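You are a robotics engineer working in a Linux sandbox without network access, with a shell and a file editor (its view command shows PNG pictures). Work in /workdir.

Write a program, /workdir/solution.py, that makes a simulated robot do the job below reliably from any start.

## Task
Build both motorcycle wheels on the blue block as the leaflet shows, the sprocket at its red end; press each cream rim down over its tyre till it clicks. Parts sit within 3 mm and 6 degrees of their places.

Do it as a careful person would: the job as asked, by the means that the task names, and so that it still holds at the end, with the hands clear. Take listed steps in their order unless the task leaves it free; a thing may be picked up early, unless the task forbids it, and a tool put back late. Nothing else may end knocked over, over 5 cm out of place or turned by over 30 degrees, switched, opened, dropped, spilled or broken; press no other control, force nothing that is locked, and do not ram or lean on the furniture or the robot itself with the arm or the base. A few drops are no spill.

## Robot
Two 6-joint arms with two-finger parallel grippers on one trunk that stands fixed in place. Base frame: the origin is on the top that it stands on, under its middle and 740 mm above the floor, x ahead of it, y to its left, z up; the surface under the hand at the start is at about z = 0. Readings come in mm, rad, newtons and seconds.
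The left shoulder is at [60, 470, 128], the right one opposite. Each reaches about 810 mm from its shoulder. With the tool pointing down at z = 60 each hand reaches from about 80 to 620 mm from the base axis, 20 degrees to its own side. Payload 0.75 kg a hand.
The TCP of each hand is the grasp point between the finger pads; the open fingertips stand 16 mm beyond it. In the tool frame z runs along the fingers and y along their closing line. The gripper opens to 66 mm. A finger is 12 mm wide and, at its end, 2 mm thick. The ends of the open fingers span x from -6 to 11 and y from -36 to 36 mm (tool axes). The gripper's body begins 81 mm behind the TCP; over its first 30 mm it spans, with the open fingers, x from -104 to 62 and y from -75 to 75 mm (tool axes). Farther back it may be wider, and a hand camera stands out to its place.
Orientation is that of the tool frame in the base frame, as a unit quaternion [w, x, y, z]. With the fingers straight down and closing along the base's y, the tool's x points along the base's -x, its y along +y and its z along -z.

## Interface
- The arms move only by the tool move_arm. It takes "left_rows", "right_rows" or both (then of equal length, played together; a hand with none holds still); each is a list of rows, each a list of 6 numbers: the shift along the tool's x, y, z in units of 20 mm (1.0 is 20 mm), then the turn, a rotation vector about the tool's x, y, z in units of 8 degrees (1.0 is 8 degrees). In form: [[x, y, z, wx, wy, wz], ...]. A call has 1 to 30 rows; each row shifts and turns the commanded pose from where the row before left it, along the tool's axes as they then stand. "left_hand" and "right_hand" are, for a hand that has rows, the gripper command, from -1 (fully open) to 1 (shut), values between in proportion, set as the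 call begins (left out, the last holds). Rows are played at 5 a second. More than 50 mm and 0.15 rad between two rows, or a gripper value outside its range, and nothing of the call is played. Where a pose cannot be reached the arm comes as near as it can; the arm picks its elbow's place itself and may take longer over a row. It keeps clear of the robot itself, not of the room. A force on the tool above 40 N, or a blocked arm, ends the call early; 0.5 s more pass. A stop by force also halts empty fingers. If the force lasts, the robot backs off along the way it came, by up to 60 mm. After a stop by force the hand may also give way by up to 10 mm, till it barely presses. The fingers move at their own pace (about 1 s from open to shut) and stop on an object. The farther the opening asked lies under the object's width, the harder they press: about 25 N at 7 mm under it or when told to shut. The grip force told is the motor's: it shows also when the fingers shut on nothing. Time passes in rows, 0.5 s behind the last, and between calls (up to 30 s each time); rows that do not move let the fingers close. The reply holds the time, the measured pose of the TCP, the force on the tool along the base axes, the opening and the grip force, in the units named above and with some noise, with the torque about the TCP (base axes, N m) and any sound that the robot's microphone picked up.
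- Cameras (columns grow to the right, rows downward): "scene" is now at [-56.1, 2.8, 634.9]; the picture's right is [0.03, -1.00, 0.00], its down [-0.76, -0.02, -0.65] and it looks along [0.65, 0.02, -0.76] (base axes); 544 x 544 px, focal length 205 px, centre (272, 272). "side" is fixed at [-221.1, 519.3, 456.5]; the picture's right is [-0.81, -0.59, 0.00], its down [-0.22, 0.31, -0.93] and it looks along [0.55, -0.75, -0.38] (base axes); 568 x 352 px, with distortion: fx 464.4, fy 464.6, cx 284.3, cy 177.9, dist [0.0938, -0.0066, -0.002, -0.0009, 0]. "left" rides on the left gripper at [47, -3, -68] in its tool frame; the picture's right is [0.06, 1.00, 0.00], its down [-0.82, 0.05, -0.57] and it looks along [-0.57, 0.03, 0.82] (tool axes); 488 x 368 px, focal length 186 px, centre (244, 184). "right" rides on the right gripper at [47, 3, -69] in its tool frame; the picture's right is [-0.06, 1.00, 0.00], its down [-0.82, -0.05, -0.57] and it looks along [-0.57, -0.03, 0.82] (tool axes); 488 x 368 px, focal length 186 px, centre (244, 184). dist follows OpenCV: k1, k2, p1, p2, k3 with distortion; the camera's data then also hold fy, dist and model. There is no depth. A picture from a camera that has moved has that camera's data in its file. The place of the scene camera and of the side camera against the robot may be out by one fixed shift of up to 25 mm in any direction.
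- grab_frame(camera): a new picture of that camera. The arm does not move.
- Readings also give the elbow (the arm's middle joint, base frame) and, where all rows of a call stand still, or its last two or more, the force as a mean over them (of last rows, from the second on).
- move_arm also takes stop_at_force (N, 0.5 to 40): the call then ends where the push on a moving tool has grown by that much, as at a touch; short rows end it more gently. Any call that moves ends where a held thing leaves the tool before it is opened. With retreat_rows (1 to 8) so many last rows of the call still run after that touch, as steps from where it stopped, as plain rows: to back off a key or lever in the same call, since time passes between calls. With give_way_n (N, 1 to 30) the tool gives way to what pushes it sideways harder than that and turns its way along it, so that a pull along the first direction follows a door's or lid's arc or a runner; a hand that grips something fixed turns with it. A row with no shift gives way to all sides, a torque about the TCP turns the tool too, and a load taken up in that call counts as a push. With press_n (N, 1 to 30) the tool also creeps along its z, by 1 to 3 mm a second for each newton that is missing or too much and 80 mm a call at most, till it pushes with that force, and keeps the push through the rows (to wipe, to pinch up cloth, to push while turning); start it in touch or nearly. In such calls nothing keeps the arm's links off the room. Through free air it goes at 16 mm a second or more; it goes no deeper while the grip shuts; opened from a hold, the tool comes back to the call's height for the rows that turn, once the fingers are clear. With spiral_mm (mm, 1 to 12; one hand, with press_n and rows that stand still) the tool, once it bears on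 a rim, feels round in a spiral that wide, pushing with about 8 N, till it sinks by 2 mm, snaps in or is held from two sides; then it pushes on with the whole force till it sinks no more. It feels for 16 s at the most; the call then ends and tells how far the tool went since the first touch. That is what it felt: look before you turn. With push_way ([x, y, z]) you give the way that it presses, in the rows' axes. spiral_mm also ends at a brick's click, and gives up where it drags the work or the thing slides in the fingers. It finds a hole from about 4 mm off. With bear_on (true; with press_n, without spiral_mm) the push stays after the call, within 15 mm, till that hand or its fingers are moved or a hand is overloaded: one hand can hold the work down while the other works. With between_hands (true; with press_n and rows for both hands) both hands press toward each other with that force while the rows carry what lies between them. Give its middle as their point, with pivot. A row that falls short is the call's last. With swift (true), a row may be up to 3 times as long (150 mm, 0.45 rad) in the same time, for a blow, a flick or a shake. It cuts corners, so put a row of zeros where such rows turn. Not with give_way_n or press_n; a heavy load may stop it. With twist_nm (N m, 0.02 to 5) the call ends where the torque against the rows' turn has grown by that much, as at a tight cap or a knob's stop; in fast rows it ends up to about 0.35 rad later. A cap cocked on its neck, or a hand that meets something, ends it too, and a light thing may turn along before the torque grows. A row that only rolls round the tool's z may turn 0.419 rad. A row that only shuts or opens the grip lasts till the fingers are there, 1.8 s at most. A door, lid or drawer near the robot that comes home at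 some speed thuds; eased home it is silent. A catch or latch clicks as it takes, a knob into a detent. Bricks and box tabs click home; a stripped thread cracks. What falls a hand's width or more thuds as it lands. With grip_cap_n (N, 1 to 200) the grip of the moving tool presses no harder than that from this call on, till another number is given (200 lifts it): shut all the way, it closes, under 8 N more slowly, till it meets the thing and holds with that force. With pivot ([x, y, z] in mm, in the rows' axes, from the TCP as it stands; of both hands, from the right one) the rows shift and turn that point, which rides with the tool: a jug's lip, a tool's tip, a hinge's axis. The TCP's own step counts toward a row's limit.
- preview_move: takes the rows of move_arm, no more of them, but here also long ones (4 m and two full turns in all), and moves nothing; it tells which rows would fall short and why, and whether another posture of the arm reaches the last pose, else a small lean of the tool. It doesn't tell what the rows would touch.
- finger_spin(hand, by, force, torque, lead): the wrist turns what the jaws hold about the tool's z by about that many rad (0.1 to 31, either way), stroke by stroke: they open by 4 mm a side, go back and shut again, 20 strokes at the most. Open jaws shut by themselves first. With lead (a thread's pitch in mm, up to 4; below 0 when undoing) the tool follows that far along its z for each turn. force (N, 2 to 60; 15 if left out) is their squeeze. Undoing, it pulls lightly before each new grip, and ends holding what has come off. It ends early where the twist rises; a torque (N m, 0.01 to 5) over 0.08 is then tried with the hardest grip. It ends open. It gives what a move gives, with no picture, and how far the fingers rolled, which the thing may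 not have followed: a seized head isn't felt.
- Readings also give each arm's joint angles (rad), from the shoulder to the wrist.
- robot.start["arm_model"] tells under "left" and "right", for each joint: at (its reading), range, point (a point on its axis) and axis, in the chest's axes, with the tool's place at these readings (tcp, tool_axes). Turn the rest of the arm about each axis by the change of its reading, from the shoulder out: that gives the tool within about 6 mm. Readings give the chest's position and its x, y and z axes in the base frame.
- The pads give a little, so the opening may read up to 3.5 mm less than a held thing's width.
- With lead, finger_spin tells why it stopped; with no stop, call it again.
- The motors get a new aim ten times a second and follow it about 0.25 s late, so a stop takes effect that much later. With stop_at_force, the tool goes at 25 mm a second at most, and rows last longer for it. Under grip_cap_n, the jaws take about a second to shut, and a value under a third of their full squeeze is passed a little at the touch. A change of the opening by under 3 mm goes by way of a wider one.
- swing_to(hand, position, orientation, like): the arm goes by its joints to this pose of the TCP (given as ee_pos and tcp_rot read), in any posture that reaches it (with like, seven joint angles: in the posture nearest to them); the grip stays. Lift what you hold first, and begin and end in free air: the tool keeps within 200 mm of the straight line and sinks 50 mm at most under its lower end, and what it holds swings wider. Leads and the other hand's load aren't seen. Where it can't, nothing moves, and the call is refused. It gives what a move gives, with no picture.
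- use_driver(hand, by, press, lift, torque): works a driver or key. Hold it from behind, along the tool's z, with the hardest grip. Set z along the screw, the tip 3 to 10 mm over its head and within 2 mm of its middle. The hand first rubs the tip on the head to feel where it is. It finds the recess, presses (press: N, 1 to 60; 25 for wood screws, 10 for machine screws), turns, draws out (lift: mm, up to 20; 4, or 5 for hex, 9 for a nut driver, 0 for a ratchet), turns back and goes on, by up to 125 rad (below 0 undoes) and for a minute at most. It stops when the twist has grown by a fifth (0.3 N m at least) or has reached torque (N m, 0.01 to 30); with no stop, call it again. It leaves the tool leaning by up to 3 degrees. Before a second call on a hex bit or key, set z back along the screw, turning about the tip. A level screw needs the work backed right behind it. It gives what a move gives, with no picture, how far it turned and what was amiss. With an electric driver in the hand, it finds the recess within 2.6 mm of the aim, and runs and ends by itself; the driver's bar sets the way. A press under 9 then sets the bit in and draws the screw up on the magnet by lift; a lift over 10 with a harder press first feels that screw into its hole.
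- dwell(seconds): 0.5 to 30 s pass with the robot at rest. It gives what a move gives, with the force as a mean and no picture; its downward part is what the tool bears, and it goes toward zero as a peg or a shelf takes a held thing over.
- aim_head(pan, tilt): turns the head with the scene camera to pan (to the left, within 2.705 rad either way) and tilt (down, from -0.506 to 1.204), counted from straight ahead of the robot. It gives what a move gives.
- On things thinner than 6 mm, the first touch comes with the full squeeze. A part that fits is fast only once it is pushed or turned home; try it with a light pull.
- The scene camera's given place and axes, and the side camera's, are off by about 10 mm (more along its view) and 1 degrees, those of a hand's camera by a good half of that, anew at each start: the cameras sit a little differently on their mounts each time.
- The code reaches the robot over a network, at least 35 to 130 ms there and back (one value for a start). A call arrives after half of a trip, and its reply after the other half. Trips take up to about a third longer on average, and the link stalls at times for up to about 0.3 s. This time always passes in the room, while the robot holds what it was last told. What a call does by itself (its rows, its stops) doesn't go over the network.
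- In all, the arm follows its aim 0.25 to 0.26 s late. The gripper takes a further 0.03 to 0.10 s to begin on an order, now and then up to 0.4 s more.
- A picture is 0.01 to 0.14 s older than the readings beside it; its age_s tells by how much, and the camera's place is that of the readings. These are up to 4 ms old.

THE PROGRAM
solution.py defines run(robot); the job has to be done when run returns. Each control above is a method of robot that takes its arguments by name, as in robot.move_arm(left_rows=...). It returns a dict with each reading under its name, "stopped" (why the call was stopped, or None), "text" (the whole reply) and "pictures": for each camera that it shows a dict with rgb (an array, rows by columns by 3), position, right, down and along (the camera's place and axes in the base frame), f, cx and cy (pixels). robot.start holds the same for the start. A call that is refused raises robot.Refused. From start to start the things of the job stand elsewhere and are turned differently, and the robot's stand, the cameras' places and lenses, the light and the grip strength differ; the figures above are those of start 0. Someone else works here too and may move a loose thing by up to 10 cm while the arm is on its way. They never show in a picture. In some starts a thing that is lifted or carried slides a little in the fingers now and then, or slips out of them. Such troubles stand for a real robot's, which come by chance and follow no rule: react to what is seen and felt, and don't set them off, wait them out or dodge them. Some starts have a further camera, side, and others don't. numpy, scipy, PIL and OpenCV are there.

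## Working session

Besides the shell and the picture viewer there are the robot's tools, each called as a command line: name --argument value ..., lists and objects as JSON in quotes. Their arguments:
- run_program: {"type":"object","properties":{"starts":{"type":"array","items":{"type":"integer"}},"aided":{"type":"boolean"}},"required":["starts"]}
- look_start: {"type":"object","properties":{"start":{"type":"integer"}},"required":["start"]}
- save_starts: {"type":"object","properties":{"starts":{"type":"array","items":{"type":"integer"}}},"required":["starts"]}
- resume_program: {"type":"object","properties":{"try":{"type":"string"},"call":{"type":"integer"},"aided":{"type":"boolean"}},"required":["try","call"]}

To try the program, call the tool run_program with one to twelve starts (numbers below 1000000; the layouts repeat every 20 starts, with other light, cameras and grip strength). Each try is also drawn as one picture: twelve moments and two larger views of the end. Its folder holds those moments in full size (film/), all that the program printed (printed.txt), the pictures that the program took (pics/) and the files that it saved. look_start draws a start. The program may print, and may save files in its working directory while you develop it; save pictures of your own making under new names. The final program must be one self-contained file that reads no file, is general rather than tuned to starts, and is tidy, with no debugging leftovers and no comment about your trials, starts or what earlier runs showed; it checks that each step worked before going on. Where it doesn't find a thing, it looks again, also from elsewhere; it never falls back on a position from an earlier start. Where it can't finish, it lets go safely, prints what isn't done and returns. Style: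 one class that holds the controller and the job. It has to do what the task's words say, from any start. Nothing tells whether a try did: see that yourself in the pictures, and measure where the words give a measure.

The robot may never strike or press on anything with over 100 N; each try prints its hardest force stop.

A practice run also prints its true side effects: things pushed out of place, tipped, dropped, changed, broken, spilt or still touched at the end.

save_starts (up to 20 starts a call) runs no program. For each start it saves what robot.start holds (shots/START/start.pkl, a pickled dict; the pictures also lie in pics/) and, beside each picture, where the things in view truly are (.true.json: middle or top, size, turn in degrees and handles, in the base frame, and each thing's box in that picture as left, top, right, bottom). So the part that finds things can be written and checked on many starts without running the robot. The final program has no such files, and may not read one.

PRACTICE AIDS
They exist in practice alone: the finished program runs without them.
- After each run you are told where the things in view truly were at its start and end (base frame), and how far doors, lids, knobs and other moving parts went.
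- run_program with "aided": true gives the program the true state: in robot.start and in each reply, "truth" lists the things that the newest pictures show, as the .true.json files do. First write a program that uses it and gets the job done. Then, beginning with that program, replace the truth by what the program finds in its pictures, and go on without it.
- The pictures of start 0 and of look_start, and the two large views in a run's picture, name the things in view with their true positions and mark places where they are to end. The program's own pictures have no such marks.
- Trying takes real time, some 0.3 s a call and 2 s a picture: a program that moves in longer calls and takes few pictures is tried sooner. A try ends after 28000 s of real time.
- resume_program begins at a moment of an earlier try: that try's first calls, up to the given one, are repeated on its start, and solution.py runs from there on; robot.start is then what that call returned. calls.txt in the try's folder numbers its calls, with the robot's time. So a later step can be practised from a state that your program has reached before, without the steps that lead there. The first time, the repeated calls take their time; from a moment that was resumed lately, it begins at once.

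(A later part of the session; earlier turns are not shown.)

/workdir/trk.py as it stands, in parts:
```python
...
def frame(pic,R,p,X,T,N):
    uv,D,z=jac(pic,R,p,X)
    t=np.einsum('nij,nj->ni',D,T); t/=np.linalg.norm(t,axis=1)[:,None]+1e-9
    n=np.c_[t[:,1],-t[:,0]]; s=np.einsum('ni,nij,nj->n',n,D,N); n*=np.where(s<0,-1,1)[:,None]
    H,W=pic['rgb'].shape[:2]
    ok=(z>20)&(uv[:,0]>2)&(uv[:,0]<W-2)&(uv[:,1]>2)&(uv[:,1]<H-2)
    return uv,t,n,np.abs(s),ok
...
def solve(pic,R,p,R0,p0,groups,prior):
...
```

```bash
cd /workdir
mkdir -p src; cat > src/p1_head.py <<'EOF'
"""Builds two motorcycle wheels on the pins of the blue block.

Lengths are in mm and poses are 4 x 4 matrices. The job is laid out in the board frame: its
origin is on the table under the middle of the green board, x away from the robot, y to the left.
The printed grid of the board tells where a hand camera truly is; the fingers and the parts are
measured against that camera by fitting their edges.
"""
from types import SimpleNamespace as Record

import cv2
import numpy as np
from scipy import ndimage
from scipy.spatial.transform import Rotation

UP = np.array([0.0, 0.0, 1.0])

# The board, what is fixed on it, and the block (in its own frame, which has the table's height).
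MAT_Z = 11.0
BOARD_HALF = (130.0, 220.0)
RAILS = ((-37, -170), (-7, -170), (59, -164), (89, -164))
RAIL_HALF, HOLDER_Z, STUD_Z = (3.0, 33.0), 18.0, 24.0
PEGS = ((-90, -108, 6), (-90, 116, 6), (-12, 166, 9), (70, 160, 9), (-72, -30, 9), (-72, 38, 9))
BLOCK_AT, BLOCK_HALF, BLOCK_Z = (30.0, 0.0), (36.0, 88.0), 29.2
STRIPE_Y = (-85.0, -78.9)
PINS = {"front": 44.0, "rear": -44.0}
PIN_Z = 57.0

# The robot. Joint values are listed from the waist to the wrist.
HANDS = {"left": 1, "right": -1}
JOINTS = [0, 1, 3, 4, 5, 6]
PLAY = np.array([3.5, 18.0, 7.5, 2.5, 4.0, 3.5]) * 1e-3     # half of the friction's dead band
OPEN = 66.0
TIP = np.array([2.8, 0.0, 16.6])                            # between the fingertips, tool frame
TRAVEL_Z = 105.0                                            # of the fingertips

EOF
cat > src/p2_geom.py <<'EOF'

# ---------------------------------------------------------------------------------- geometry

def rot(vector):
    return cv2.Rodrigues(np.array(vector, float))[0]


def rotvec(matrix):
    return Rotation.from_matrix(matrix).as_rotvec()


def make_pose(position=(0, 0, 0), rotation=np.eye(3)):
    pose = np.eye(4)
    pose[:3, :3], pose[:3, 3] = rotation, position
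    return pose


def inverse(pose):
    return make_pose(-pose[:3, 3] @ pose[:3, :3], pose[:3, :3].T)


def apply(pose, points):
    return np.asarray(points, float) @ pose[:3, :3].T + pose[:3, 3]


def shifted(pose, shift):
    return make_pose(pose[:3, 3] + shift, pose[:3, :3])


def difference(pose, other):
    """The shift and the turn that lead from other to pose."""
    return np.r_[pose[:3, 3] - other[:3, 3], rotvec(pose[:3, :3] @ other[:3, :3].T)]


def unit(vectors):
    return vectors / (np.linalg.norm(vectors, axis=-1, keepdims=True) + 1e-12)


def turn_onto(start, end):
    """The shortest rotation that takes one unit vector to another."""
    axis = np.cross(start, end)
    return rot(unit(axis) * np.arctan2(np.linalg.norm(axis), start @ end))


def tilt_of(pose):
    """Degrees between the pose's z axis and the vertical."""
    return np.degrees(np.arccos(min(1.0, abs(pose[2, 2]))))


def pointing_down(yaw):
    """A tool rotation with the fingers down and the camera looking toward that heading."""
    return rot([0, 0, yaw]) @ np.diag([-1.0, 1.0, -1.0])


def tool_at(tip, rotation):
    return make_pose(np.asarray(tip, float) - rotation @ TIP, rotation)


def forward(chain, angles):
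    """The tool's pose and its Jacobian (shift, then turn) at these joint angles."""
    link, axes, points = np.eye(4), [], []
    for axis, point, angle in zip(chain.axes, chain.points, angles - chain.zero):
        axes.append(link[:3, :3] @ axis)
        points.append(apply(link, point))
        turn = rot(axis * angle)
        link = link @ make_pose(point - turn @ point, turn)
    tool = link @ chain.tool
    return tool, np.vstack([np.cross(axes, tool[:3, 3] - np.array(points)).T, np.transpose(axes)])


def backward(chain, pose, angles):
    """The joint angles nearest to the given ones that reach the pose, or None."""
    scale = np.array([1, 1, 1, 200, 200, 200])
    for _ in range(25):
        tool, jacobian = forward(chain, angles)
        error, jacobian = difference(pose, tool) * scale, jacobian * scale[:, None]
        if np.abs(error).max() < 0.005:
            return angles
        step = np.linalg.solve(jacobian.T @ jacobian + np.eye(6), jacobian.T @ error)
        angles = angles + step * min(1.0, 0.5 / np.abs(step).max())
    return None


# ---------------------------------------------------------------------------------- pictures

def make_view(picture, camera, mat_colour=None):
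    """A picture with its camera's pose and its colours measured against those of the mat."""
    rgb = picture["rgb"].astype(np.float32)
    logs = np.log(cv2.GaussianBlur(rgb, (0, 0), 0.7) + 6)
    tones = np.dstack([logs[..., 1] - logs[..., 0], logs[..., 2] - logs[..., 1], logs[..., 1]])
    green = (tones[..., 0] - tones[..., 1] > 0.45) & (tones[..., 0] > 0.2) & (logs[..., 1] > 3.6)
    if green.sum() > 4000 or (mat_colour is None and green.sum() > 200):
        mat_colour = np.median(tones[green], axis=0)
    if mat_colour is None:
        mat_colour = np.array([0.55, -0.25, 4.6], np.float32)
    cyan, blue, light = np.moveaxis(tones - mat_colour, 2, 0)
    masks = {"mat": (np.abs(cyan) < 0.27) & (np.abs(blue) < 0.17) & (light > -1.3),
             "blue": (blue > 0.28) & (cyan > -0.5) & (light > -1.3),
             "red": (cyan < -1.0) & (blue > 0.1),
             "wood": (cyan < -0.4) & (cyan > -1.0) & (blue < 0.05) & (light > -0.5)}
    masks["block"] = masks["blue"] | masks["red"]
    return Record(rgb=rgb, grey=np.log(rgb @ np.float32([0.5, 1, 0.5]) + 12), camera=camera,
                  focal=picture["f"], centre=np.array([picture["cx"], picture["cy"]]),
                  cyan=cyan, blue=blue, light=light, mat_colour=mat_colour,
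                  masks={name: mask.astype(np.float32) for name, mask in masks.items()},
                  free=np.ones(rgb.shape[:2], np.float32))


def given_camera(picture):
    axes = np.transpose([picture["right"], picture["down"], picture["along"]])
    return make_pose(picture["position"], Rotation.from_matrix(axes).as_matrix())


def project(view, points):
    local = (points - view.camera[:3, 3]) @ view.camera[:3, :3]
    return local[..., :2] / np.maximum(local[..., 2:], 1.0) * view.focal + view.centre


def pixel_rates(view, points):
    """How the picture of each point moves with it: pixels per mm, n x 2 x 3."""
    axes = view.camera[:3, :3]
    local = (points - view.camera[:3, 3]) @ axes
    depth = np.maximum(local[:, 2:], 1.0)
    rows = [axes[:, i] - local[:, i:i + 1] / depth * axes[:, 2] for i in (0, 1)]
    return np.stack(rows, 1) * (view.focal / depth)[:, :, None]


def sample(image, pixels):
    """The image between its pixels; zero outside of it."""
    shape = pixels.shape[:-1]
    flat = np.zeros((int(np.prod(shape)) // 1024 * 1024 + 1024, 2), np.float32)
    flat[:np.prod(shape)] = pixels.reshape(-1, 2) - 0.5
    values = cv2.remap(image, flat.reshape(-1, 1024, 2), None, cv2.INTER_LINEAR)
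    return values.reshape(len(flat), -1)[:np.prod(shape)].reshape(shape + image.shape[2:])


def plane_points(xs, ys, z):
    return np.stack(np.broadcast_arrays(xs[:, None], ys[None, :], float(z)), -1)


def picture_edges(view, pose, points, tangents, outward):
    """Model edges in the picture: pixels, outward normals and pixels per mm across them."""
    world = apply(pose, points)
    rates, pixels = pixel_rates(view, world), project(view, world)
    along = unit(np.einsum("nij,nj->ni", rates, np.broadcast_to(tangents, points.shape) @ pose[:3, :3].T))
    normals = np.c_[along[:, 1], -along[:, 0]]
    across = np.einsum("ni,nij,nj->n", normals, rates, np.broadcast_to(outward, points.shape) @ pose[:3, :3].T)
    height, width = view.grey.shape
    seen = ((pixels > 3) & (pixels < [width - 3, height - 3])).all(1) & (sample(view.free, pixels) > 0.9)
    seen &= (world - view.camera[:3, 3]) @ view.camera[:3, 2] > 20
    return Record(points=points[seen], pixels=pixels[seen], scale=np.abs(across[seen]), seen=seen,
                  normals=(normals * np.where(across < 0, -1, 1)[:, None])[seen])


def across_edges(edges, offsets):
    return edges.pixels[:, None] + offsets[None, :, None] * edges.normals[:, None]


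def peaks(score, allowed):
    """For each row: the place (between columns) and height of its best allowed peak."""
    left, middle, right = score[:, :-2], score[:, 1:-1], score[:, 2:]
    worth = np.where((middle >= left) & (middle >= right), middle * allowed[..., 1:-1], 0)
    rows, best = np.arange(len(score)), worth.argmax(1)
    left, middle, right = left[rows, best], middle[rows, best], right[rows, best]
    fraction = 0.5 * (left - right) / np.minimum(left - 2 * middle + right, -1e-9)
    return best + 1 + np.clip(fraction, -0.5, 0.5), worth[rows, best]


def matches(edges, offsets, good, noise):
    """Rows of: model point, normal, the pixel where the edge was found, its noise in pixels."""
    found = edges.pixels + offsets[:, None] * edges.normals
    return np.c_[edges.points, edges.normals, found, np.broadcast_to(noise, offsets.shape)][good]


def find_steps(view, edges, inside, outside, reach, noise):
    """Looks across the edges for a sharp change from one kind of pixel to another."""
    offsets = np.arange(-reach - 3, reach + 3.1, 0.5)
    pixels = across_edges(edges, offsets)
    slope = ndimage.gaussian_filter1d(sample(view.rgb, pixels), 1.5, axis=1, order=1)
    slope = np.linalg.norm(slope, axis=2)[:, 5:-5]
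    inner, outer = sample(inside, pixels), sample(outside, pixels) * sample(view.free, pixels)
    fits = (inner[:, :-10] + inner[:, 2:-8]) * (outer[:, 10:] + outer[:, 8:-2]) / 4
    offsets = offsets[5:-5]
    prefer = fits * (1 - 0.4 * np.abs(offsets) / (reach + 1)) * (fits > 0.3) * (slope > 1.2)
    place, worth = peaks(slope, prefer / np.sqrt(slope + 1e-6))
    return matches(edges, offsets[0] + place * 0.5, worth > 0, noise)


def fit_pose(view, expected, pivot, spread, stages, start=None):
    """Fits a thing's pose to its edges.

    Each stage is (finder, reach in pixels). spread is how far the pose may be from the expected
    one, as a shift of the pivot and a turn about it: a covariance or six standard deviations.
    """
    prior = np.linalg.inv(spread if np.ndim(spread) == 2 else np.diag(np.square(spread)))
    lever = make_pose(apply(inverse(expected), pivot))
    pose = expected if start is None else start
    for finder, reach in stages:
        found = finder(view, pose, reach)
        points, normals, pixels, noise = found[:, :3], found[:, 3:5], found[:, 5:7], found[:, 7]
        for _ in range(3):
            world, about = apply(pose, points), pose @ lever
            errors = ((pixels - project(view, world)) * normals).sum(1)
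            pull = np.einsum("ni,nij->nj", normals, pixel_rates(view, world))
            rows = np.c_[pull, np.cross(world - about[:3, 3], pull)]
            weights = 1 / (1 + (errors / np.maximum(0.5 * reach, noise)) ** 2) ** 2 / noise ** 2
            information = rows.T @ (rows * weights[:, None])
            step = np.linalg.solve(information + prior, rows.T @ (weights * errors)
                                   + prior @ difference(expected @ lever, about))
            pose = make_pose(about[:3, 3] + step[:3], rot(step[3:]) @ about[:3, :3]) @ inverse(lever)
    return Record(pose=pose, information=information, errors=errors, noise=noise)


# ---------------------------------------------------------------------------------- the board

def box_sides(half, z, step):
    """Points, tangent and outward direction for the four sides of a level rectangle."""
    for axis in (0, 1):
        for sign in (1, -1):
            outward, tangent = np.eye(3)[axis] * sign, np.eye(3)[1 - axis]
            along = np.arange(4 - half[1 - axis], half[1 - axis] - 3, step)
            yield outward * half[axis] + UP * z + along[:, None] * tangent, tangent, outward


def find_block_edges(view, pose, reach):
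    """The block's outline against the mat, and both edges of its red stripe."""
    masks, found, noise = view.masks, [], max(1.0, reach / 2)
    eye = apply(inverse(pose), view.camera[:3, 3])
    for points, tangent, outward in box_sides(BLOCK_HALF, BLOCK_Z, 3):
        if (eye - points[0]) @ outward > 0:
            points[:, 2] = MAT_Z
        edges = picture_edges(view, pose, points, tangent, outward)
        found.append(find_steps(view, edges, masks["block"], masks["mat"], reach, noise))
    points = plane_points(np.arange(-30, 31, 2.0), np.array(STRIPE_Y[1:]), BLOCK_Z)[:, 0]
    edges = picture_edges(view, pose, points, [1, 0, 0], [0, 1, 0])
    found.append(find_steps(view, edges, masks["red"], masks["blue"], reach, noise))
    return np.vstack(found)


def find_mat_edges(view, pose, reach):
    return np.vstack([find_steps(view, picture_edges(view, pose, *side), view.masks["mat"],
                                 view.masks["wood"], reach, max(3.0, reach / 2))
                      for side in box_sides(BOARD_HALF, MAT_Z, 6)])


def find_grid_lines(view, pose, reach):
    """The pale lines that cross the mat every 10 mm."""
    found, offsets = [], np.arange(-12, 13) * 0.5
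    for axis in (0, 1):
        ticks = [np.arange(-half + margin, half - margin + 1, 10.0)
                 for half, margin in zip(BOARD_HALF, (10, 15) if axis == 0 else (15, 10))]
        points, tangent = plane_points(*ticks, MAT_Z).reshape(-1, 3), np.eye(3)[1 - axis]
        edges = picture_edges(view, pose, points, tangent, np.eye(3)[axis])
        stretch = edges.points[:, None] + np.linspace(-3, 3, 5)[:, None] * tangent
        pixels = project(view, apply(pose, stretch))[:, :, None] + offsets[:, None] * edges.normals[:, None, None]
        on_mat = sample(view.masks["mat"], pixels).mean((1, 2)) > 0.95
        grey = ndimage.gaussian_filter1d(sample(view.grey, pixels).mean(1), 1.2, axis=1)
        ridge = grey[:, 4:-4] - 0.5 * (grey[:, :-8] + grey[:, 8:])
        place, height = peaks(ridge, np.abs(offsets[4:-4]) <= np.minimum(reach, 4.5 * edges.scale)[:, None])
        found.append(matches(edges, offsets[4] + place * 0.5, on_mat & (height > 0.008) & (edges.scale > 0.65), 0.6))
    return np.vstack(found)


def locate_board(view):
    """x, y and heading of the board from the mat's colour in a wide view, or None."""
    step = 4.0
    xs, ys = np.arange(-100, 800, step), np.arange(-700, 700, step)
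    mat = sample(view.masks["mat"], project(view, plane_points(xs, ys, MAT_Z)))
    around = plane_points(np.arange(-70, 71) * step, np.arange(-70, 71) * step, 0)
    best = (0.45, None)
    for heading in np.radians(np.arange(-30, 31, 2)):
        beyond = (np.abs(around @ rot([0, 0, heading]))[..., :2] - BOARD_HALF).max(-1)
        shape = ((beyond < 0) * 2.0 - (beyond < 30)) / (beyond < 0).sum()
        score = cv2.filter2D(mat, -1, shape, borderType=cv2.BORDER_CONSTANT)
        i, j = np.unravel_index(score.argmax(), score.shape)
        if score[i, j] > best[0]:
            best = (score[i, j], np.array([xs[i], ys[j], heading]))
    return best[1]


# ---------------------------------------------------------------------------------- the fingers

def finger_corners(opening, side, back):
    """The four corners of a finger's section that far behind its tip, in the tool frame."""
    near = np.array([7.49, 0.0, 16.8]) + back * np.array([0.196, 0.0, -1.0])
    far = np.array([-1.84, -0.16, 16.5]) + back * np.array([-0.372, 0.105, -1.0])
    thick = np.array([0.0, 2.5 + 0.45 * back, 0.0])
    return (np.array([near + thick, near, far, far + thick]) + [0, opening / 2, 0]) * [1, side, 1]


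def find_finger_edges(view, pose, reach):
    found, dark = [], (view.rgb[..., 1] < 52).astype(np.float32)
    for side in (1, -1):
        tip, root = finger_corners(OPEN, side, 0), finger_corners(OPEN, side, 25)
        for start, end, outward, count in ((tip[0], root[0], [1, 0, 0], 14), (tip[1], tip[2], [0, -side, 0], 5),
                                           (tip[2], root[2], [-1, -side, 0], 14)):
            points = start + np.linspace(0.2, 0.8 if count == 5 else 1, count)[:, None] * (end - start)
            edges = picture_edges(view, pose, points, end - start, outward)
            found.append(find_steps(view, edges, dark, 1 - dark, reach, max(0.5, reach / 4)))
    return np.vstack(found)


def mask_fingers(view, tool, opening):
    """Marks what the fingers hide as not free."""
    for side in (1, -1):
        corners = np.vstack([finger_corners(opening, side, back) for back in (0, 75)])
        hull = cv2.convexHull(np.round(project(view, apply(tool, corners)) - 0.5).astype(np.int32))
        cv2.fillConvexPoly(view.free, hull, 0)
    view.free = cv2.erode(view.free, np.ones((3, 3), np.uint8))

EOF
cat > src/p4_ctrl.py <<'EOF'

# ---------------------------------------------------------------------------------- the robot

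class WheelBuilder:
    """Controls both arms and does the job."""

    def __init__(self, robot):
        self.robot = robot
        self.reading = robot.start
        self.block = make_pose([*BLOCK_AT, 0])
        self.parts = []
        self.arms = {hand: self.make_arm(hand, 3 + 18 * i) for i, hand in enumerate(HANDS)}
        # What the filter estimates: the board's x, y and heading in the base frame, then for each
        # arm its joints' offsets, their sag, an offset of the tool and offsets that hold only nearby.
        sag = [-0.0105, 0.005, 0.0105]
        self.state = np.r_[0, 0, 0, 2 * ([0] * 6 + sag + [0] * 9)]
        self.covariance = np.diag(np.r_[30, 30, 0.05, 2 * ([0.02] * 3 + [0.035] * 3 + [0.005] * 3
                                                           + [1.0] * 3 + [0] * 6)] ** 2)

    def make_arm(self, hand, first):
        model, chest = self.reading["arm_model"][hand], np.array(self.reading["chest position"])
        axes = Rotation.from_matrix(np.transpose(model["tool_axes"])).as_matrix()
        chain = Record(zero=np.array(model["at"])[JOINTS], limits=np.array(model["range"])[JOINTS],
                       points=np.array(model["point"])[JOINTS] + chest, axes=unit(np.array(model["axis"])[JOINTS]),
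                       tool=make_pose(model["tcp"] + chest, axes))
        arm = Record(name=hand, side=HANDS[hand], chain=chain, first=first, slack=np.zeros(6), mat_colour=None,
                     opening=OPEN, parked=False, angles=chain.zero)
        self.read_angles(arm)
        arm.command = arm.angles
        arm.mount = inverse(forward(chain, arm.angles)[0]) @ given_camera(self.reading["pictures"][hand])
        return arm

    # ------------------------------------------------------------------ where the hands are

    def read_angles(self, arm):
        """The motors' angles, made finer by the tool's reading."""
        angles = np.array(self.reading[arm.name + "_joint angles"])[JOINTS]
        w, x, y, z = self.reading[arm.name + "_tcp_rot"]
        read = make_pose(self.reading[arm.name + "_ee_pos"], Rotation.from_quat([x, y, z, w]).as_matrix())
        tool, jacobian = forward(arm.chain, angles)
        weights = 1 / np.array([0.05] * 3 + [7e-4] * 3)
        rows = np.vstack([jacobian * weights[:, None], np.eye(6) / 6e-4])
        arm.angles = angles + np.linalg.lstsq(rows, np.r_[difference(read, tool) * weights, [0] * 6], rcond=None)[0]

    def board_pose(self, state=None):
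        x, y, heading = (self.state if state is None else state)[:3]
        return make_pose([x, y, 0], rot([0, 0, heading]))

    def joint_errors(self, arm, angles, state):
        own = state[arm.first:arm.first + 18]
        errors = own[:6] + own[12:]
        errors[[1, 2, 4]] += own[6:9] * forward(arm.chain, angles)[1][2, [1, 2, 4]] / 500
        return errors

    def tool_pose(self, arm, angles=None, state=None):
        """Where the tool truly is at these motor angles, in the board frame."""
        angles = arm.angles if angles is None else angles
        state = self.state if state is None else state
        tool = forward(arm.chain, angles + self.joint_errors(arm, angles, state))[0]
        return inverse(self.board_pose(state)) @ tool @ make_pose(state[arm.first + 9:arm.first + 12])

    def angles_for(self, arm, pose, near=None):
        """The motor angles that put the tool at a pose of the board frame, or None."""
        pose = self.board_pose() @ pose @ make_pose(-self.state[arm.first + 9:arm.first + 12])
        angles = backward(arm.chain, pose, self.posture_for(arm, pose) if near is None else near)
        if angles is None:
            return None
        angles = angles - self.joint_errors(arm, angles - self.joint_errors(arm, angles, self.state), self.state)
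        if near is None:
            angles[5] = (angles[5] + np.pi) % (2 * np.pi) - np.pi
        inside = (angles > arm.chain.limits[:, 0] + 0.08).all() and (angles < arm.chain.limits[:, 1] - 0.08).all()
        return angles if inside and angles[2] > 0.4 else None

    def posture_for(self, arm, pose):
        """Rough joint angles, with the elbow up, from which a pose of the base frame is sought."""
        chain = arm.chain
        headings = [np.arctan2(*(p[:3, 3] - chain.points[0])[1::-1]) for p in (pose, chain.tool)]
        angles = np.array([chain.zero[0] + (headings[0] - headings[1]) * chain.axes[0, 2], 0.4, 1.4, 0, 1.3, 0])
        tool, jacobian = forward(chain, angles)
        angles[5] = difference(pose, tool)[3:] @ jacobian[3:, 5]
        return angles

    def tip(self, arm):
        return apply(self.tool_pose(arm), TIP)

    def width(self, arm):
        return self.reading[arm.name + "_grip_width"]

    # ------------------------------------------------------------------ moving

    def play(self, arm, path, rest=1, **options):
        """Commands the joint angles of the path, row by row. False if the call was stopped."""
        before, previous, rows = arm.angles, forward(arm.chain, arm.command)[0], []
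        for angles in path:
            pose = forward(arm.chain, angles)[0]
            step = inverse(previous) @ pose
            rows.append([*map(float, step[:3, 3] / 20), *map(float, np.degrees(rotvec(step[:3, :3])) / 8)])
            previous = pose
        rows += [[0.0] * 6] * rest
        for first in range(0, len(rows), 30):
            self.reading = self.robot.move_arm(**{arm.name + "_rows": rows[first:first + 30]}, **options)
            if self.reading["stopped"]:
                break
        for other in self.arms.values():
            self.read_angles(other)
        arm.parked = False
        if self.reading["stopped"]:
            arm.command, arm.slack = arm.angles, np.zeros(6)
            return False
        arm.command = path[-1] if len(path) else arm.command
        lag, moved = arm.command - arm.angles, arm.angles - before
        arm.slack = np.where(np.abs(moved) > 0.0012 + 0.06 * PLAY, lag - np.sign(moved) * PLAY,
                             np.clip(arm.slack, lag - PLAY, lag + PLAY))
        return True

    def travel(self, arm, pose, speed=30.0):
        """Moves along a straight line, each joint led by its dead band. False if it was stopped."""
        goal = self.angles_for(arm, pose)
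        if goal is None:
            return False
        begin, start = arm.angles, self.tool_pose(arm)
        count = int(max(np.linalg.norm(pose[:3, 3] - start[:3, 3]) / speed, np.abs(goal - begin).sum() / 0.2,
                        np.abs(goal - begin).max() / 0.11, np.linalg.norm(difference(pose, start)[3:]) / 0.11)) + 1
        path, previous = [], begin
        for share in np.arange(1, count + 1) / count:
            angles = begin + (goal - begin) * share
            on_line = make_pose(start[:3, 3] + (pose[:3, 3] - start[:3, 3]) * share, self.tool_pose(arm, angles)[:3, :3])
            straight = self.angles_for(arm, on_line, angles)
            angles = angles if straight is None else straight
            path.append(angles + arm.slack + np.clip((angles - previous) / 0.002, -1, 1) * PLAY * 0.8)
            previous = angles
        return self.play(arm, path, rest=2)

    def nudge(self, arm, pose, point=TIP):
        """One small step that brings a point of the tool frame to where it is in the pose.

        Joints that would have to reverse through their dead band for little gain are left alone.
        """
        tool = self.tool_pose(arm)
        error = difference(pose @ make_pose(point), tool @ make_pose(point))
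        jacobian = np.kron(np.eye(2), self.board_pose()[:3, :3].T) @ forward(arm.chain, arm.angles)[1]
        jacobian[:3] += np.cross(jacobian[3:].T, tool[:3, :3] @ point).T
        weights = np.array([1, 1, 0.5, 30, 30, 15])
        rows, error = jacobian * weights[:, None], error * weights
        lead = arm.command - arm.angles - arm.slack
        best = (np.inf, None)
        for choice in range(64):
            used = (choice >> np.arange(6)) & 1 > 0
            step = np.zeros(6)
            step[used] = np.linalg.solve(rows[:, used].T @ rows[:, used] + 100 * np.eye(used.sum()), rows[:, used].T @ error)
            crossing = np.abs(np.sign(step) * PLAY - lead) * used
            doubt = np.linalg.norm(rows, axis=0) * (0.12 * crossing + 0.15 * np.abs(step) + 2e-4 * used)
            cost = np.sum((error - rows @ step) ** 2) + np.sum(doubt ** 2)
            if cost < best[0]:
                best = (cost, step)
        step = best[1]
        lead = np.where(step != 0, lead + 0.9 * (np.sign(step) * PLAY - lead), 0.7 * lead)
        return self.play(arm, [arm.angles + step + arm.slack + lead])

    def miss(self, arm, pose, point=TIP):
        return difference(pose @ make_pose(point), self.tool_pose(arm) @ make_pose(point))

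    def settle(self, arm, pose, within=0.3, point=TIP, tries=10):
        """Nudges until the point is that near to its place sideways, and twice that in height."""
        for _ in range(tries):
            miss = self.miss(arm, pose, point)
            if np.hypot(*miss[:2]) < within and abs(miss[2]) < 2 * within and np.linalg.norm(miss[3:]) < 0.012 + 0.01 * within:
                return True
            if not self.nudge(arm, pose, point):
                return False
        return np.linalg.norm(self.miss(arm, pose, point)[:3]) < 3 * within

    def set_opening(self, arm, opening, rows=6):
        self.play(arm, [], rest=rows, **{arm.name + "_hand": float(np.clip(1 - 2 * opening / OPEN, -1, 1))})
        arm.opening = opening

    def rise(self, arm, height=TRAVEL_Z):
        lack = height - self.tip(arm)[2]
        if lack > 12:
            self.travel(arm, shifted(self.tool_pose(arm), UP * lack))

    def park(self, arm):
        if not arm.parked:
            self.rise(arm)
            self.travel(arm, inverse(self.board_pose()) @ tool_at([230, arm.side * 380, 210], pointing_down(0)), 40)
            arm.parked = True

    # ------------------------------------------------------------------ looking

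    def find_board(self):
        """Finds the board roughly with the scene camera."""
        for aim in (None, (0.0, 1.0), (0.5, 0.9), (-0.5, 0.9)):
            if aim:
                self.robot.aim_head(pan=aim[0], tilt=aim[1])
            picture = self.robot.grab_frame(camera="scene")["pictures"]["scene"]
            place = locate_board(make_view(picture, given_camera(picture)))
            if place is not None:
                self.state[:3] = place
                self.forget(slice(0, 3), [25, 25, 0.04])
                return True
        return False

    def forget(self, states, spread):
        self.covariance[states, :] = self.covariance[:, states] = 0
        self.covariance[states, states] = np.diag(np.square(spread))

    def calibrate_camera(self, arm, pictures):
        """Finds how the camera sits on the hand from the open fingers, which all pictures share."""
        brightest = dict(pictures[0], rgb=np.max([picture["rgb"] for picture in pictures], axis=0))
        fit = fit_pose(make_view(brightest, arm.mount), np.eye(4), arm.mount[:3, 3], [5] * 3 + [0.006] * 3,
                       [(find_finger_edges, reach) for reach in (30, 20, 10, 5, 3, 2, 2)])
        if (np.abs(fit.errors) < 0.7).sum() < 45:
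            return False
        arm.mount = inverse(fit.pose) @ arm.mount
        return True

    def look(self, arm, loaded=False):
        return self.place_view(arm, self.robot.grab_frame(camera=arm.name)["pictures"][arm.name], arm.angles, loaded)

    def place_view(self, arm, picture, angles, loaded=False):
        """Places a hand's picture against the board and learns the arm's errors from it."""
        def camera(state):
            return self.tool_pose(arm, angles, state) @ arm.mount

        def find_outlines(view, pose, reach):
            block = find_block_edges(view, pose @ self.block, reach)
            block[:, :3], block[:, 7] = apply(self.block, block[:, :3]), np.maximum(block[:, 7], 3)
            return np.vstack([find_mat_edges(view, pose, reach), block])

        def find_all(view, pose, reach):
            return np.vstack([find_mat_edges(view, pose, 4), find_grid_lines(view, pose, reach)])

        nearby = slice(arm.first + 12, arm.first + 18)
        self.forget(nearby, np.array([1.5, 1.5, 2, 5, 3, 2]) * (4e-3 if loaded else 1e-3))
        self.covariance[:3, :3] += np.diag([0.5, 0.5, 0.002]) ** 2
        expected = camera(self.state)
        view = make_view(picture, expected, arm.mat_colour)
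        arm.mat_colour = view.mat_colour
        mask_fingers(view, expected @ inverse(arm.mount), self.width(arm))
        rates = np.zeros((6, len(self.state)))
        for i in (0, 1, 2, *range(arm.first, arm.first + 18)):
            rates[:, i] = difference(camera(self.state + 1e-4 * np.eye(len(self.state))[i]), expected) / 1e-4
        spread = rates @ self.covariance @ rates.T
        reaches = (40, 30, 20, 12, 7, 4) if np.trace(spread[:3, :3]) > 25 else (16, 8, 4)
        fit = fit_pose(view, np.eye(4), expected[:3, 3], spread + np.diag([3] * 3 + [0.01] * 3) ** 2,
                       [(find_outlines, reach) for reach in reaches] + [(find_all, reach) for reach in (3.5, 2.5, 1.5, 1.5)])
        lines = np.abs(fit.errors[fit.noise < 1])
        view.tracked = (lines < 0.5).sum() > max(40, 0.75 * len(lines))
        if view.tracked:
            seen, before = inverse(fit.pose) @ expected, self.state.copy()
            before[nearby] = 0
            gain = self.covariance @ rates.T @ np.linalg.inv(spread + np.linalg.inv(fit.information + 1e-6 * np.eye(6)))
            for _ in range(3):
                self.state = before + gain @ (difference(seen, camera(self.state)) + rates @ (self.state - before))
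            self.covariance -= gain @ rates @ self.covariance
            self.covariance = (self.covariance + self.covariance.T) / 2
        view.camera = camera(self.state)
        view.tool = view.camera @ inverse(arm.mount)
        return view

    def survey_poses(self, arm):
        return [tool_at([x, arm.side * 150, 180], rot([0, 0.17, 0]) @ pointing_down(0)) for x in (-10, 105, -125)]

    def first_survey(self, arm):
        """Takes the pictures that calibrate the arm and returns them as views."""
        self.set_opening(arm, OPEN, 2)
        shots = []
        for pose in self.survey_poses(arm):
            if self.travel(arm, pose):
                shots.append((self.robot.grab_frame(camera=arm.name)["pictures"][arm.name], arm.angles))
        if not shots or not self.calibrate_camera(arm, [picture for picture, _ in shots]):
            return []
        return [self.place_view(arm, *shot) for shot in shots]

EOF
cat > build.py <<'EOF'
import glob
open('/workdir/wheel.py','w').write(''.join(open(f).read() for f in sorted(glob.glob('/workdir/src/p*.py'))).rstrip()+'\n')
EOF
python3 build.py
cat > dev.py <<'EOF'
import sys,pickle,time,traceback; sys.path.insert(0,'/workdir')
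import numpy as np
from wheel import *
np.set_printoptions(suppress=True,linewidth=200,precision=2)
KIND={'brake drum':'drum','chain sprocket':'sprocket','grey wheel core':'core','treaded tyre':'tyre','cream wheel rim':'rim'}
class Logged(WheelBuilder):
    def __init__(s,robot):
        s.views=[]; s.tag=''; super().__init__(robot)
    def place_view(s,arm,picture,angles,loaded=False):
        before=s.tool_pose(arm,angles)
        v=super().place_view(arm,picture,angles,loaded)
        v.n=len(s.views); v.innov=difference(v.tool,before)
        s.views.append(dict(tag=s.tag,hand=arm.name,pic=picture,camera=v.camera,tool=v.tool,tracked=v.tracked,width=s.width(arm),mat_colour=v.mat_colour,innov=v.innov,truth=s.reading.get('truth'),board=s.state[:3].copy(),t=s.reading['t'],block=s.block))
        return v
    def save(s): pickle.dump(dict(views=s.views,truth=s.robot.start.get('truth')),open('log.pkl','wb'))
EOF
cat > solution.py <<'EOF'
import sys; sys.path.insert(0,'/workdir')
from dev import *
def run(robot):
    b=Logged(robot); rng=np.random.default_rng(0)
    T=robot.start['truth']; c=[t['centre'] for t in T if t['name']=='wheel block'][0]; O=np.array([c[0]-30,c[1],0])
    try:
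        for a in b.arms.values(): b.park(a)
        print(b.find_board(),b.state[:3]-O)
        for a in b.arms.values():
            b.tag='survey'; m=a.mount; V=b.first_survey(a); print([v.tracked for v in V],difference(a.mount,m)[:3])
            N=[];I=[]
            for t in T:
                if t['name'] not in KIND: continue
                p=np.array(t['centre'])-O
                if p[1]*a.side<0: continue
                for yaw in rng.permutation([0,-1,1,-1.5,1.5])*1.0:
                    if p[0]>60: yaw=a.side*-1.9
                    if t['centre'][0]<130 and abs(p[1]+O[1])<140: yaw=a.side*-1.2
                    if b.angles_for(a,tool_at(p+[0,0,50],pointing_down(yaw))) is not None: break
                else: continue
                b.rise(a); b.travel(a,tool_at([p[0],p[1],TRAVEL_Z],pointing_down(yaw)))
                for dz in (45,20):
                    P=tool_at(p+[0,0,dz+(8 if t['tilt']>5 else 0)],pointing_down(yaw)); b.travel(a,P); m0=b.miss(a,P)[:3]
                    n=robot._n; ok=b.settle(a,P,0.3 if dz==20 else 1); N.append(robot._n-n)
                    b.tag=(KIND[t['name']],p,t['tilt'],dz); v=b.look(a); I.append(np.linalg.norm(v.innov[:3]) if v.tracked else -1)
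            b.park(a); print(N,np.array(I).round(1))
    finally: b.save()
EOF
```

```text
(no output)
```

run_program --starts '[0]' --aided true

```text
start 0: the program ran to its end; ended at 185 s after 150 calls; force stops 0; side effects: none; picture: runs/009_start0/film.png
truly, at the start (base frame, mm): brake drum middle [253.0, -12.0, 23.0], turned -90.0 degrees; chain sprocket middle [253.0, -80.0, 23.0], turned -90.0 degrees; grey wheel core middle [338.0, 199.0, 5.0], turned 2.0 degrees; treaded tyre middle [348.0, -277.0, 15.0], turned 43.0 degrees; grey wheel core middle [372.0, 94.0, 20.0], turned -32.0 degrees; treaded tyre middle [206.0, -258.0, 16.0], turned 23.0 degrees; cream wheel rim middle [199.0, -120.0, 17.0], turned 5.0 degrees; cream wheel rim middle [267.0, -159.0, 17.0], turned 99.0 degrees; wheel block middle [355.0, -50.0, 34.0], turned -90.0 degrees; wheel project board middle [325.0, -50.0, 12.0], turned -90.0 degrees; wheel leaflet middle [592.0, -75.0, 133.0], turned -88.0 degrees
truly, at the end (base frame, mm): brake drum middle [253.0, -12.0, 23.0], turned -90.0 degrees; chain sprocket middle [253.0, -80.0, 23.0], turned -90.0 degrees; grey wheel core middle [338.0, 199.0, 5.0], turned 2.0 degrees; treaded tyre middle [348.0, -277.0, 15.0], turned 43.0 degrees; grey wheel core middle [335.0, 89.0, 16.0], turned -33.0 degrees; treaded tyre middle [206.0, -258.0, 16.0], turned 23.0 degrees; cream wheel rim middle [199.0, -120.0, 17.0], turned 5.0 degrees; cream wheel rim middle [267.0, -159.0, 17.0], turned 99.0 degrees; red tape gun middle [369.0, -606.0, 29.0], turned 10.0 degrees; wheel project board middle [325.0, -50.0, 12.0], turned -90.0 degrees; wheel block middle [355.0, -50.0, 34.0], turned -90.0 degrees
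True [3. 6. 0.]
[np.True_, np.True_] [ 3.84  0.61 -8.21]
[6, 10, 1, 7, 1, 7] [0.6 0.3 4.  0.2 1.  0.4]
[np.True_, np.True_, np.True_] [ 3.23  3.62 -2.43]
[1, 10, 2, 10, 3, 4, 0, 10, 2, 10] [0.8 0.2 1.7 0.1 0.4 0.4 0.8 0.1 1.  0.7]
```

```bash
cd /workdir; ls; wc -l src/*.py dev.py solution.py build.py
```

```text
__pycache__
ana1.pkl
ana1.py
ana2.py
build.py
dev.py
fing.py
fing2.py
geo.py
geo2.pkl
geo2.py
lib.py
mont.py
pics
plot.py
runs
shots
solution.py
src
start0
trk.py
v
vis0.py
wheel.py
   35 src/p1_head.py
  310 src/p2_geom.py
  274 src/p4_ctrl.py
   15 dev.py
   27 solution.py
    2 build.py
  663 total
```

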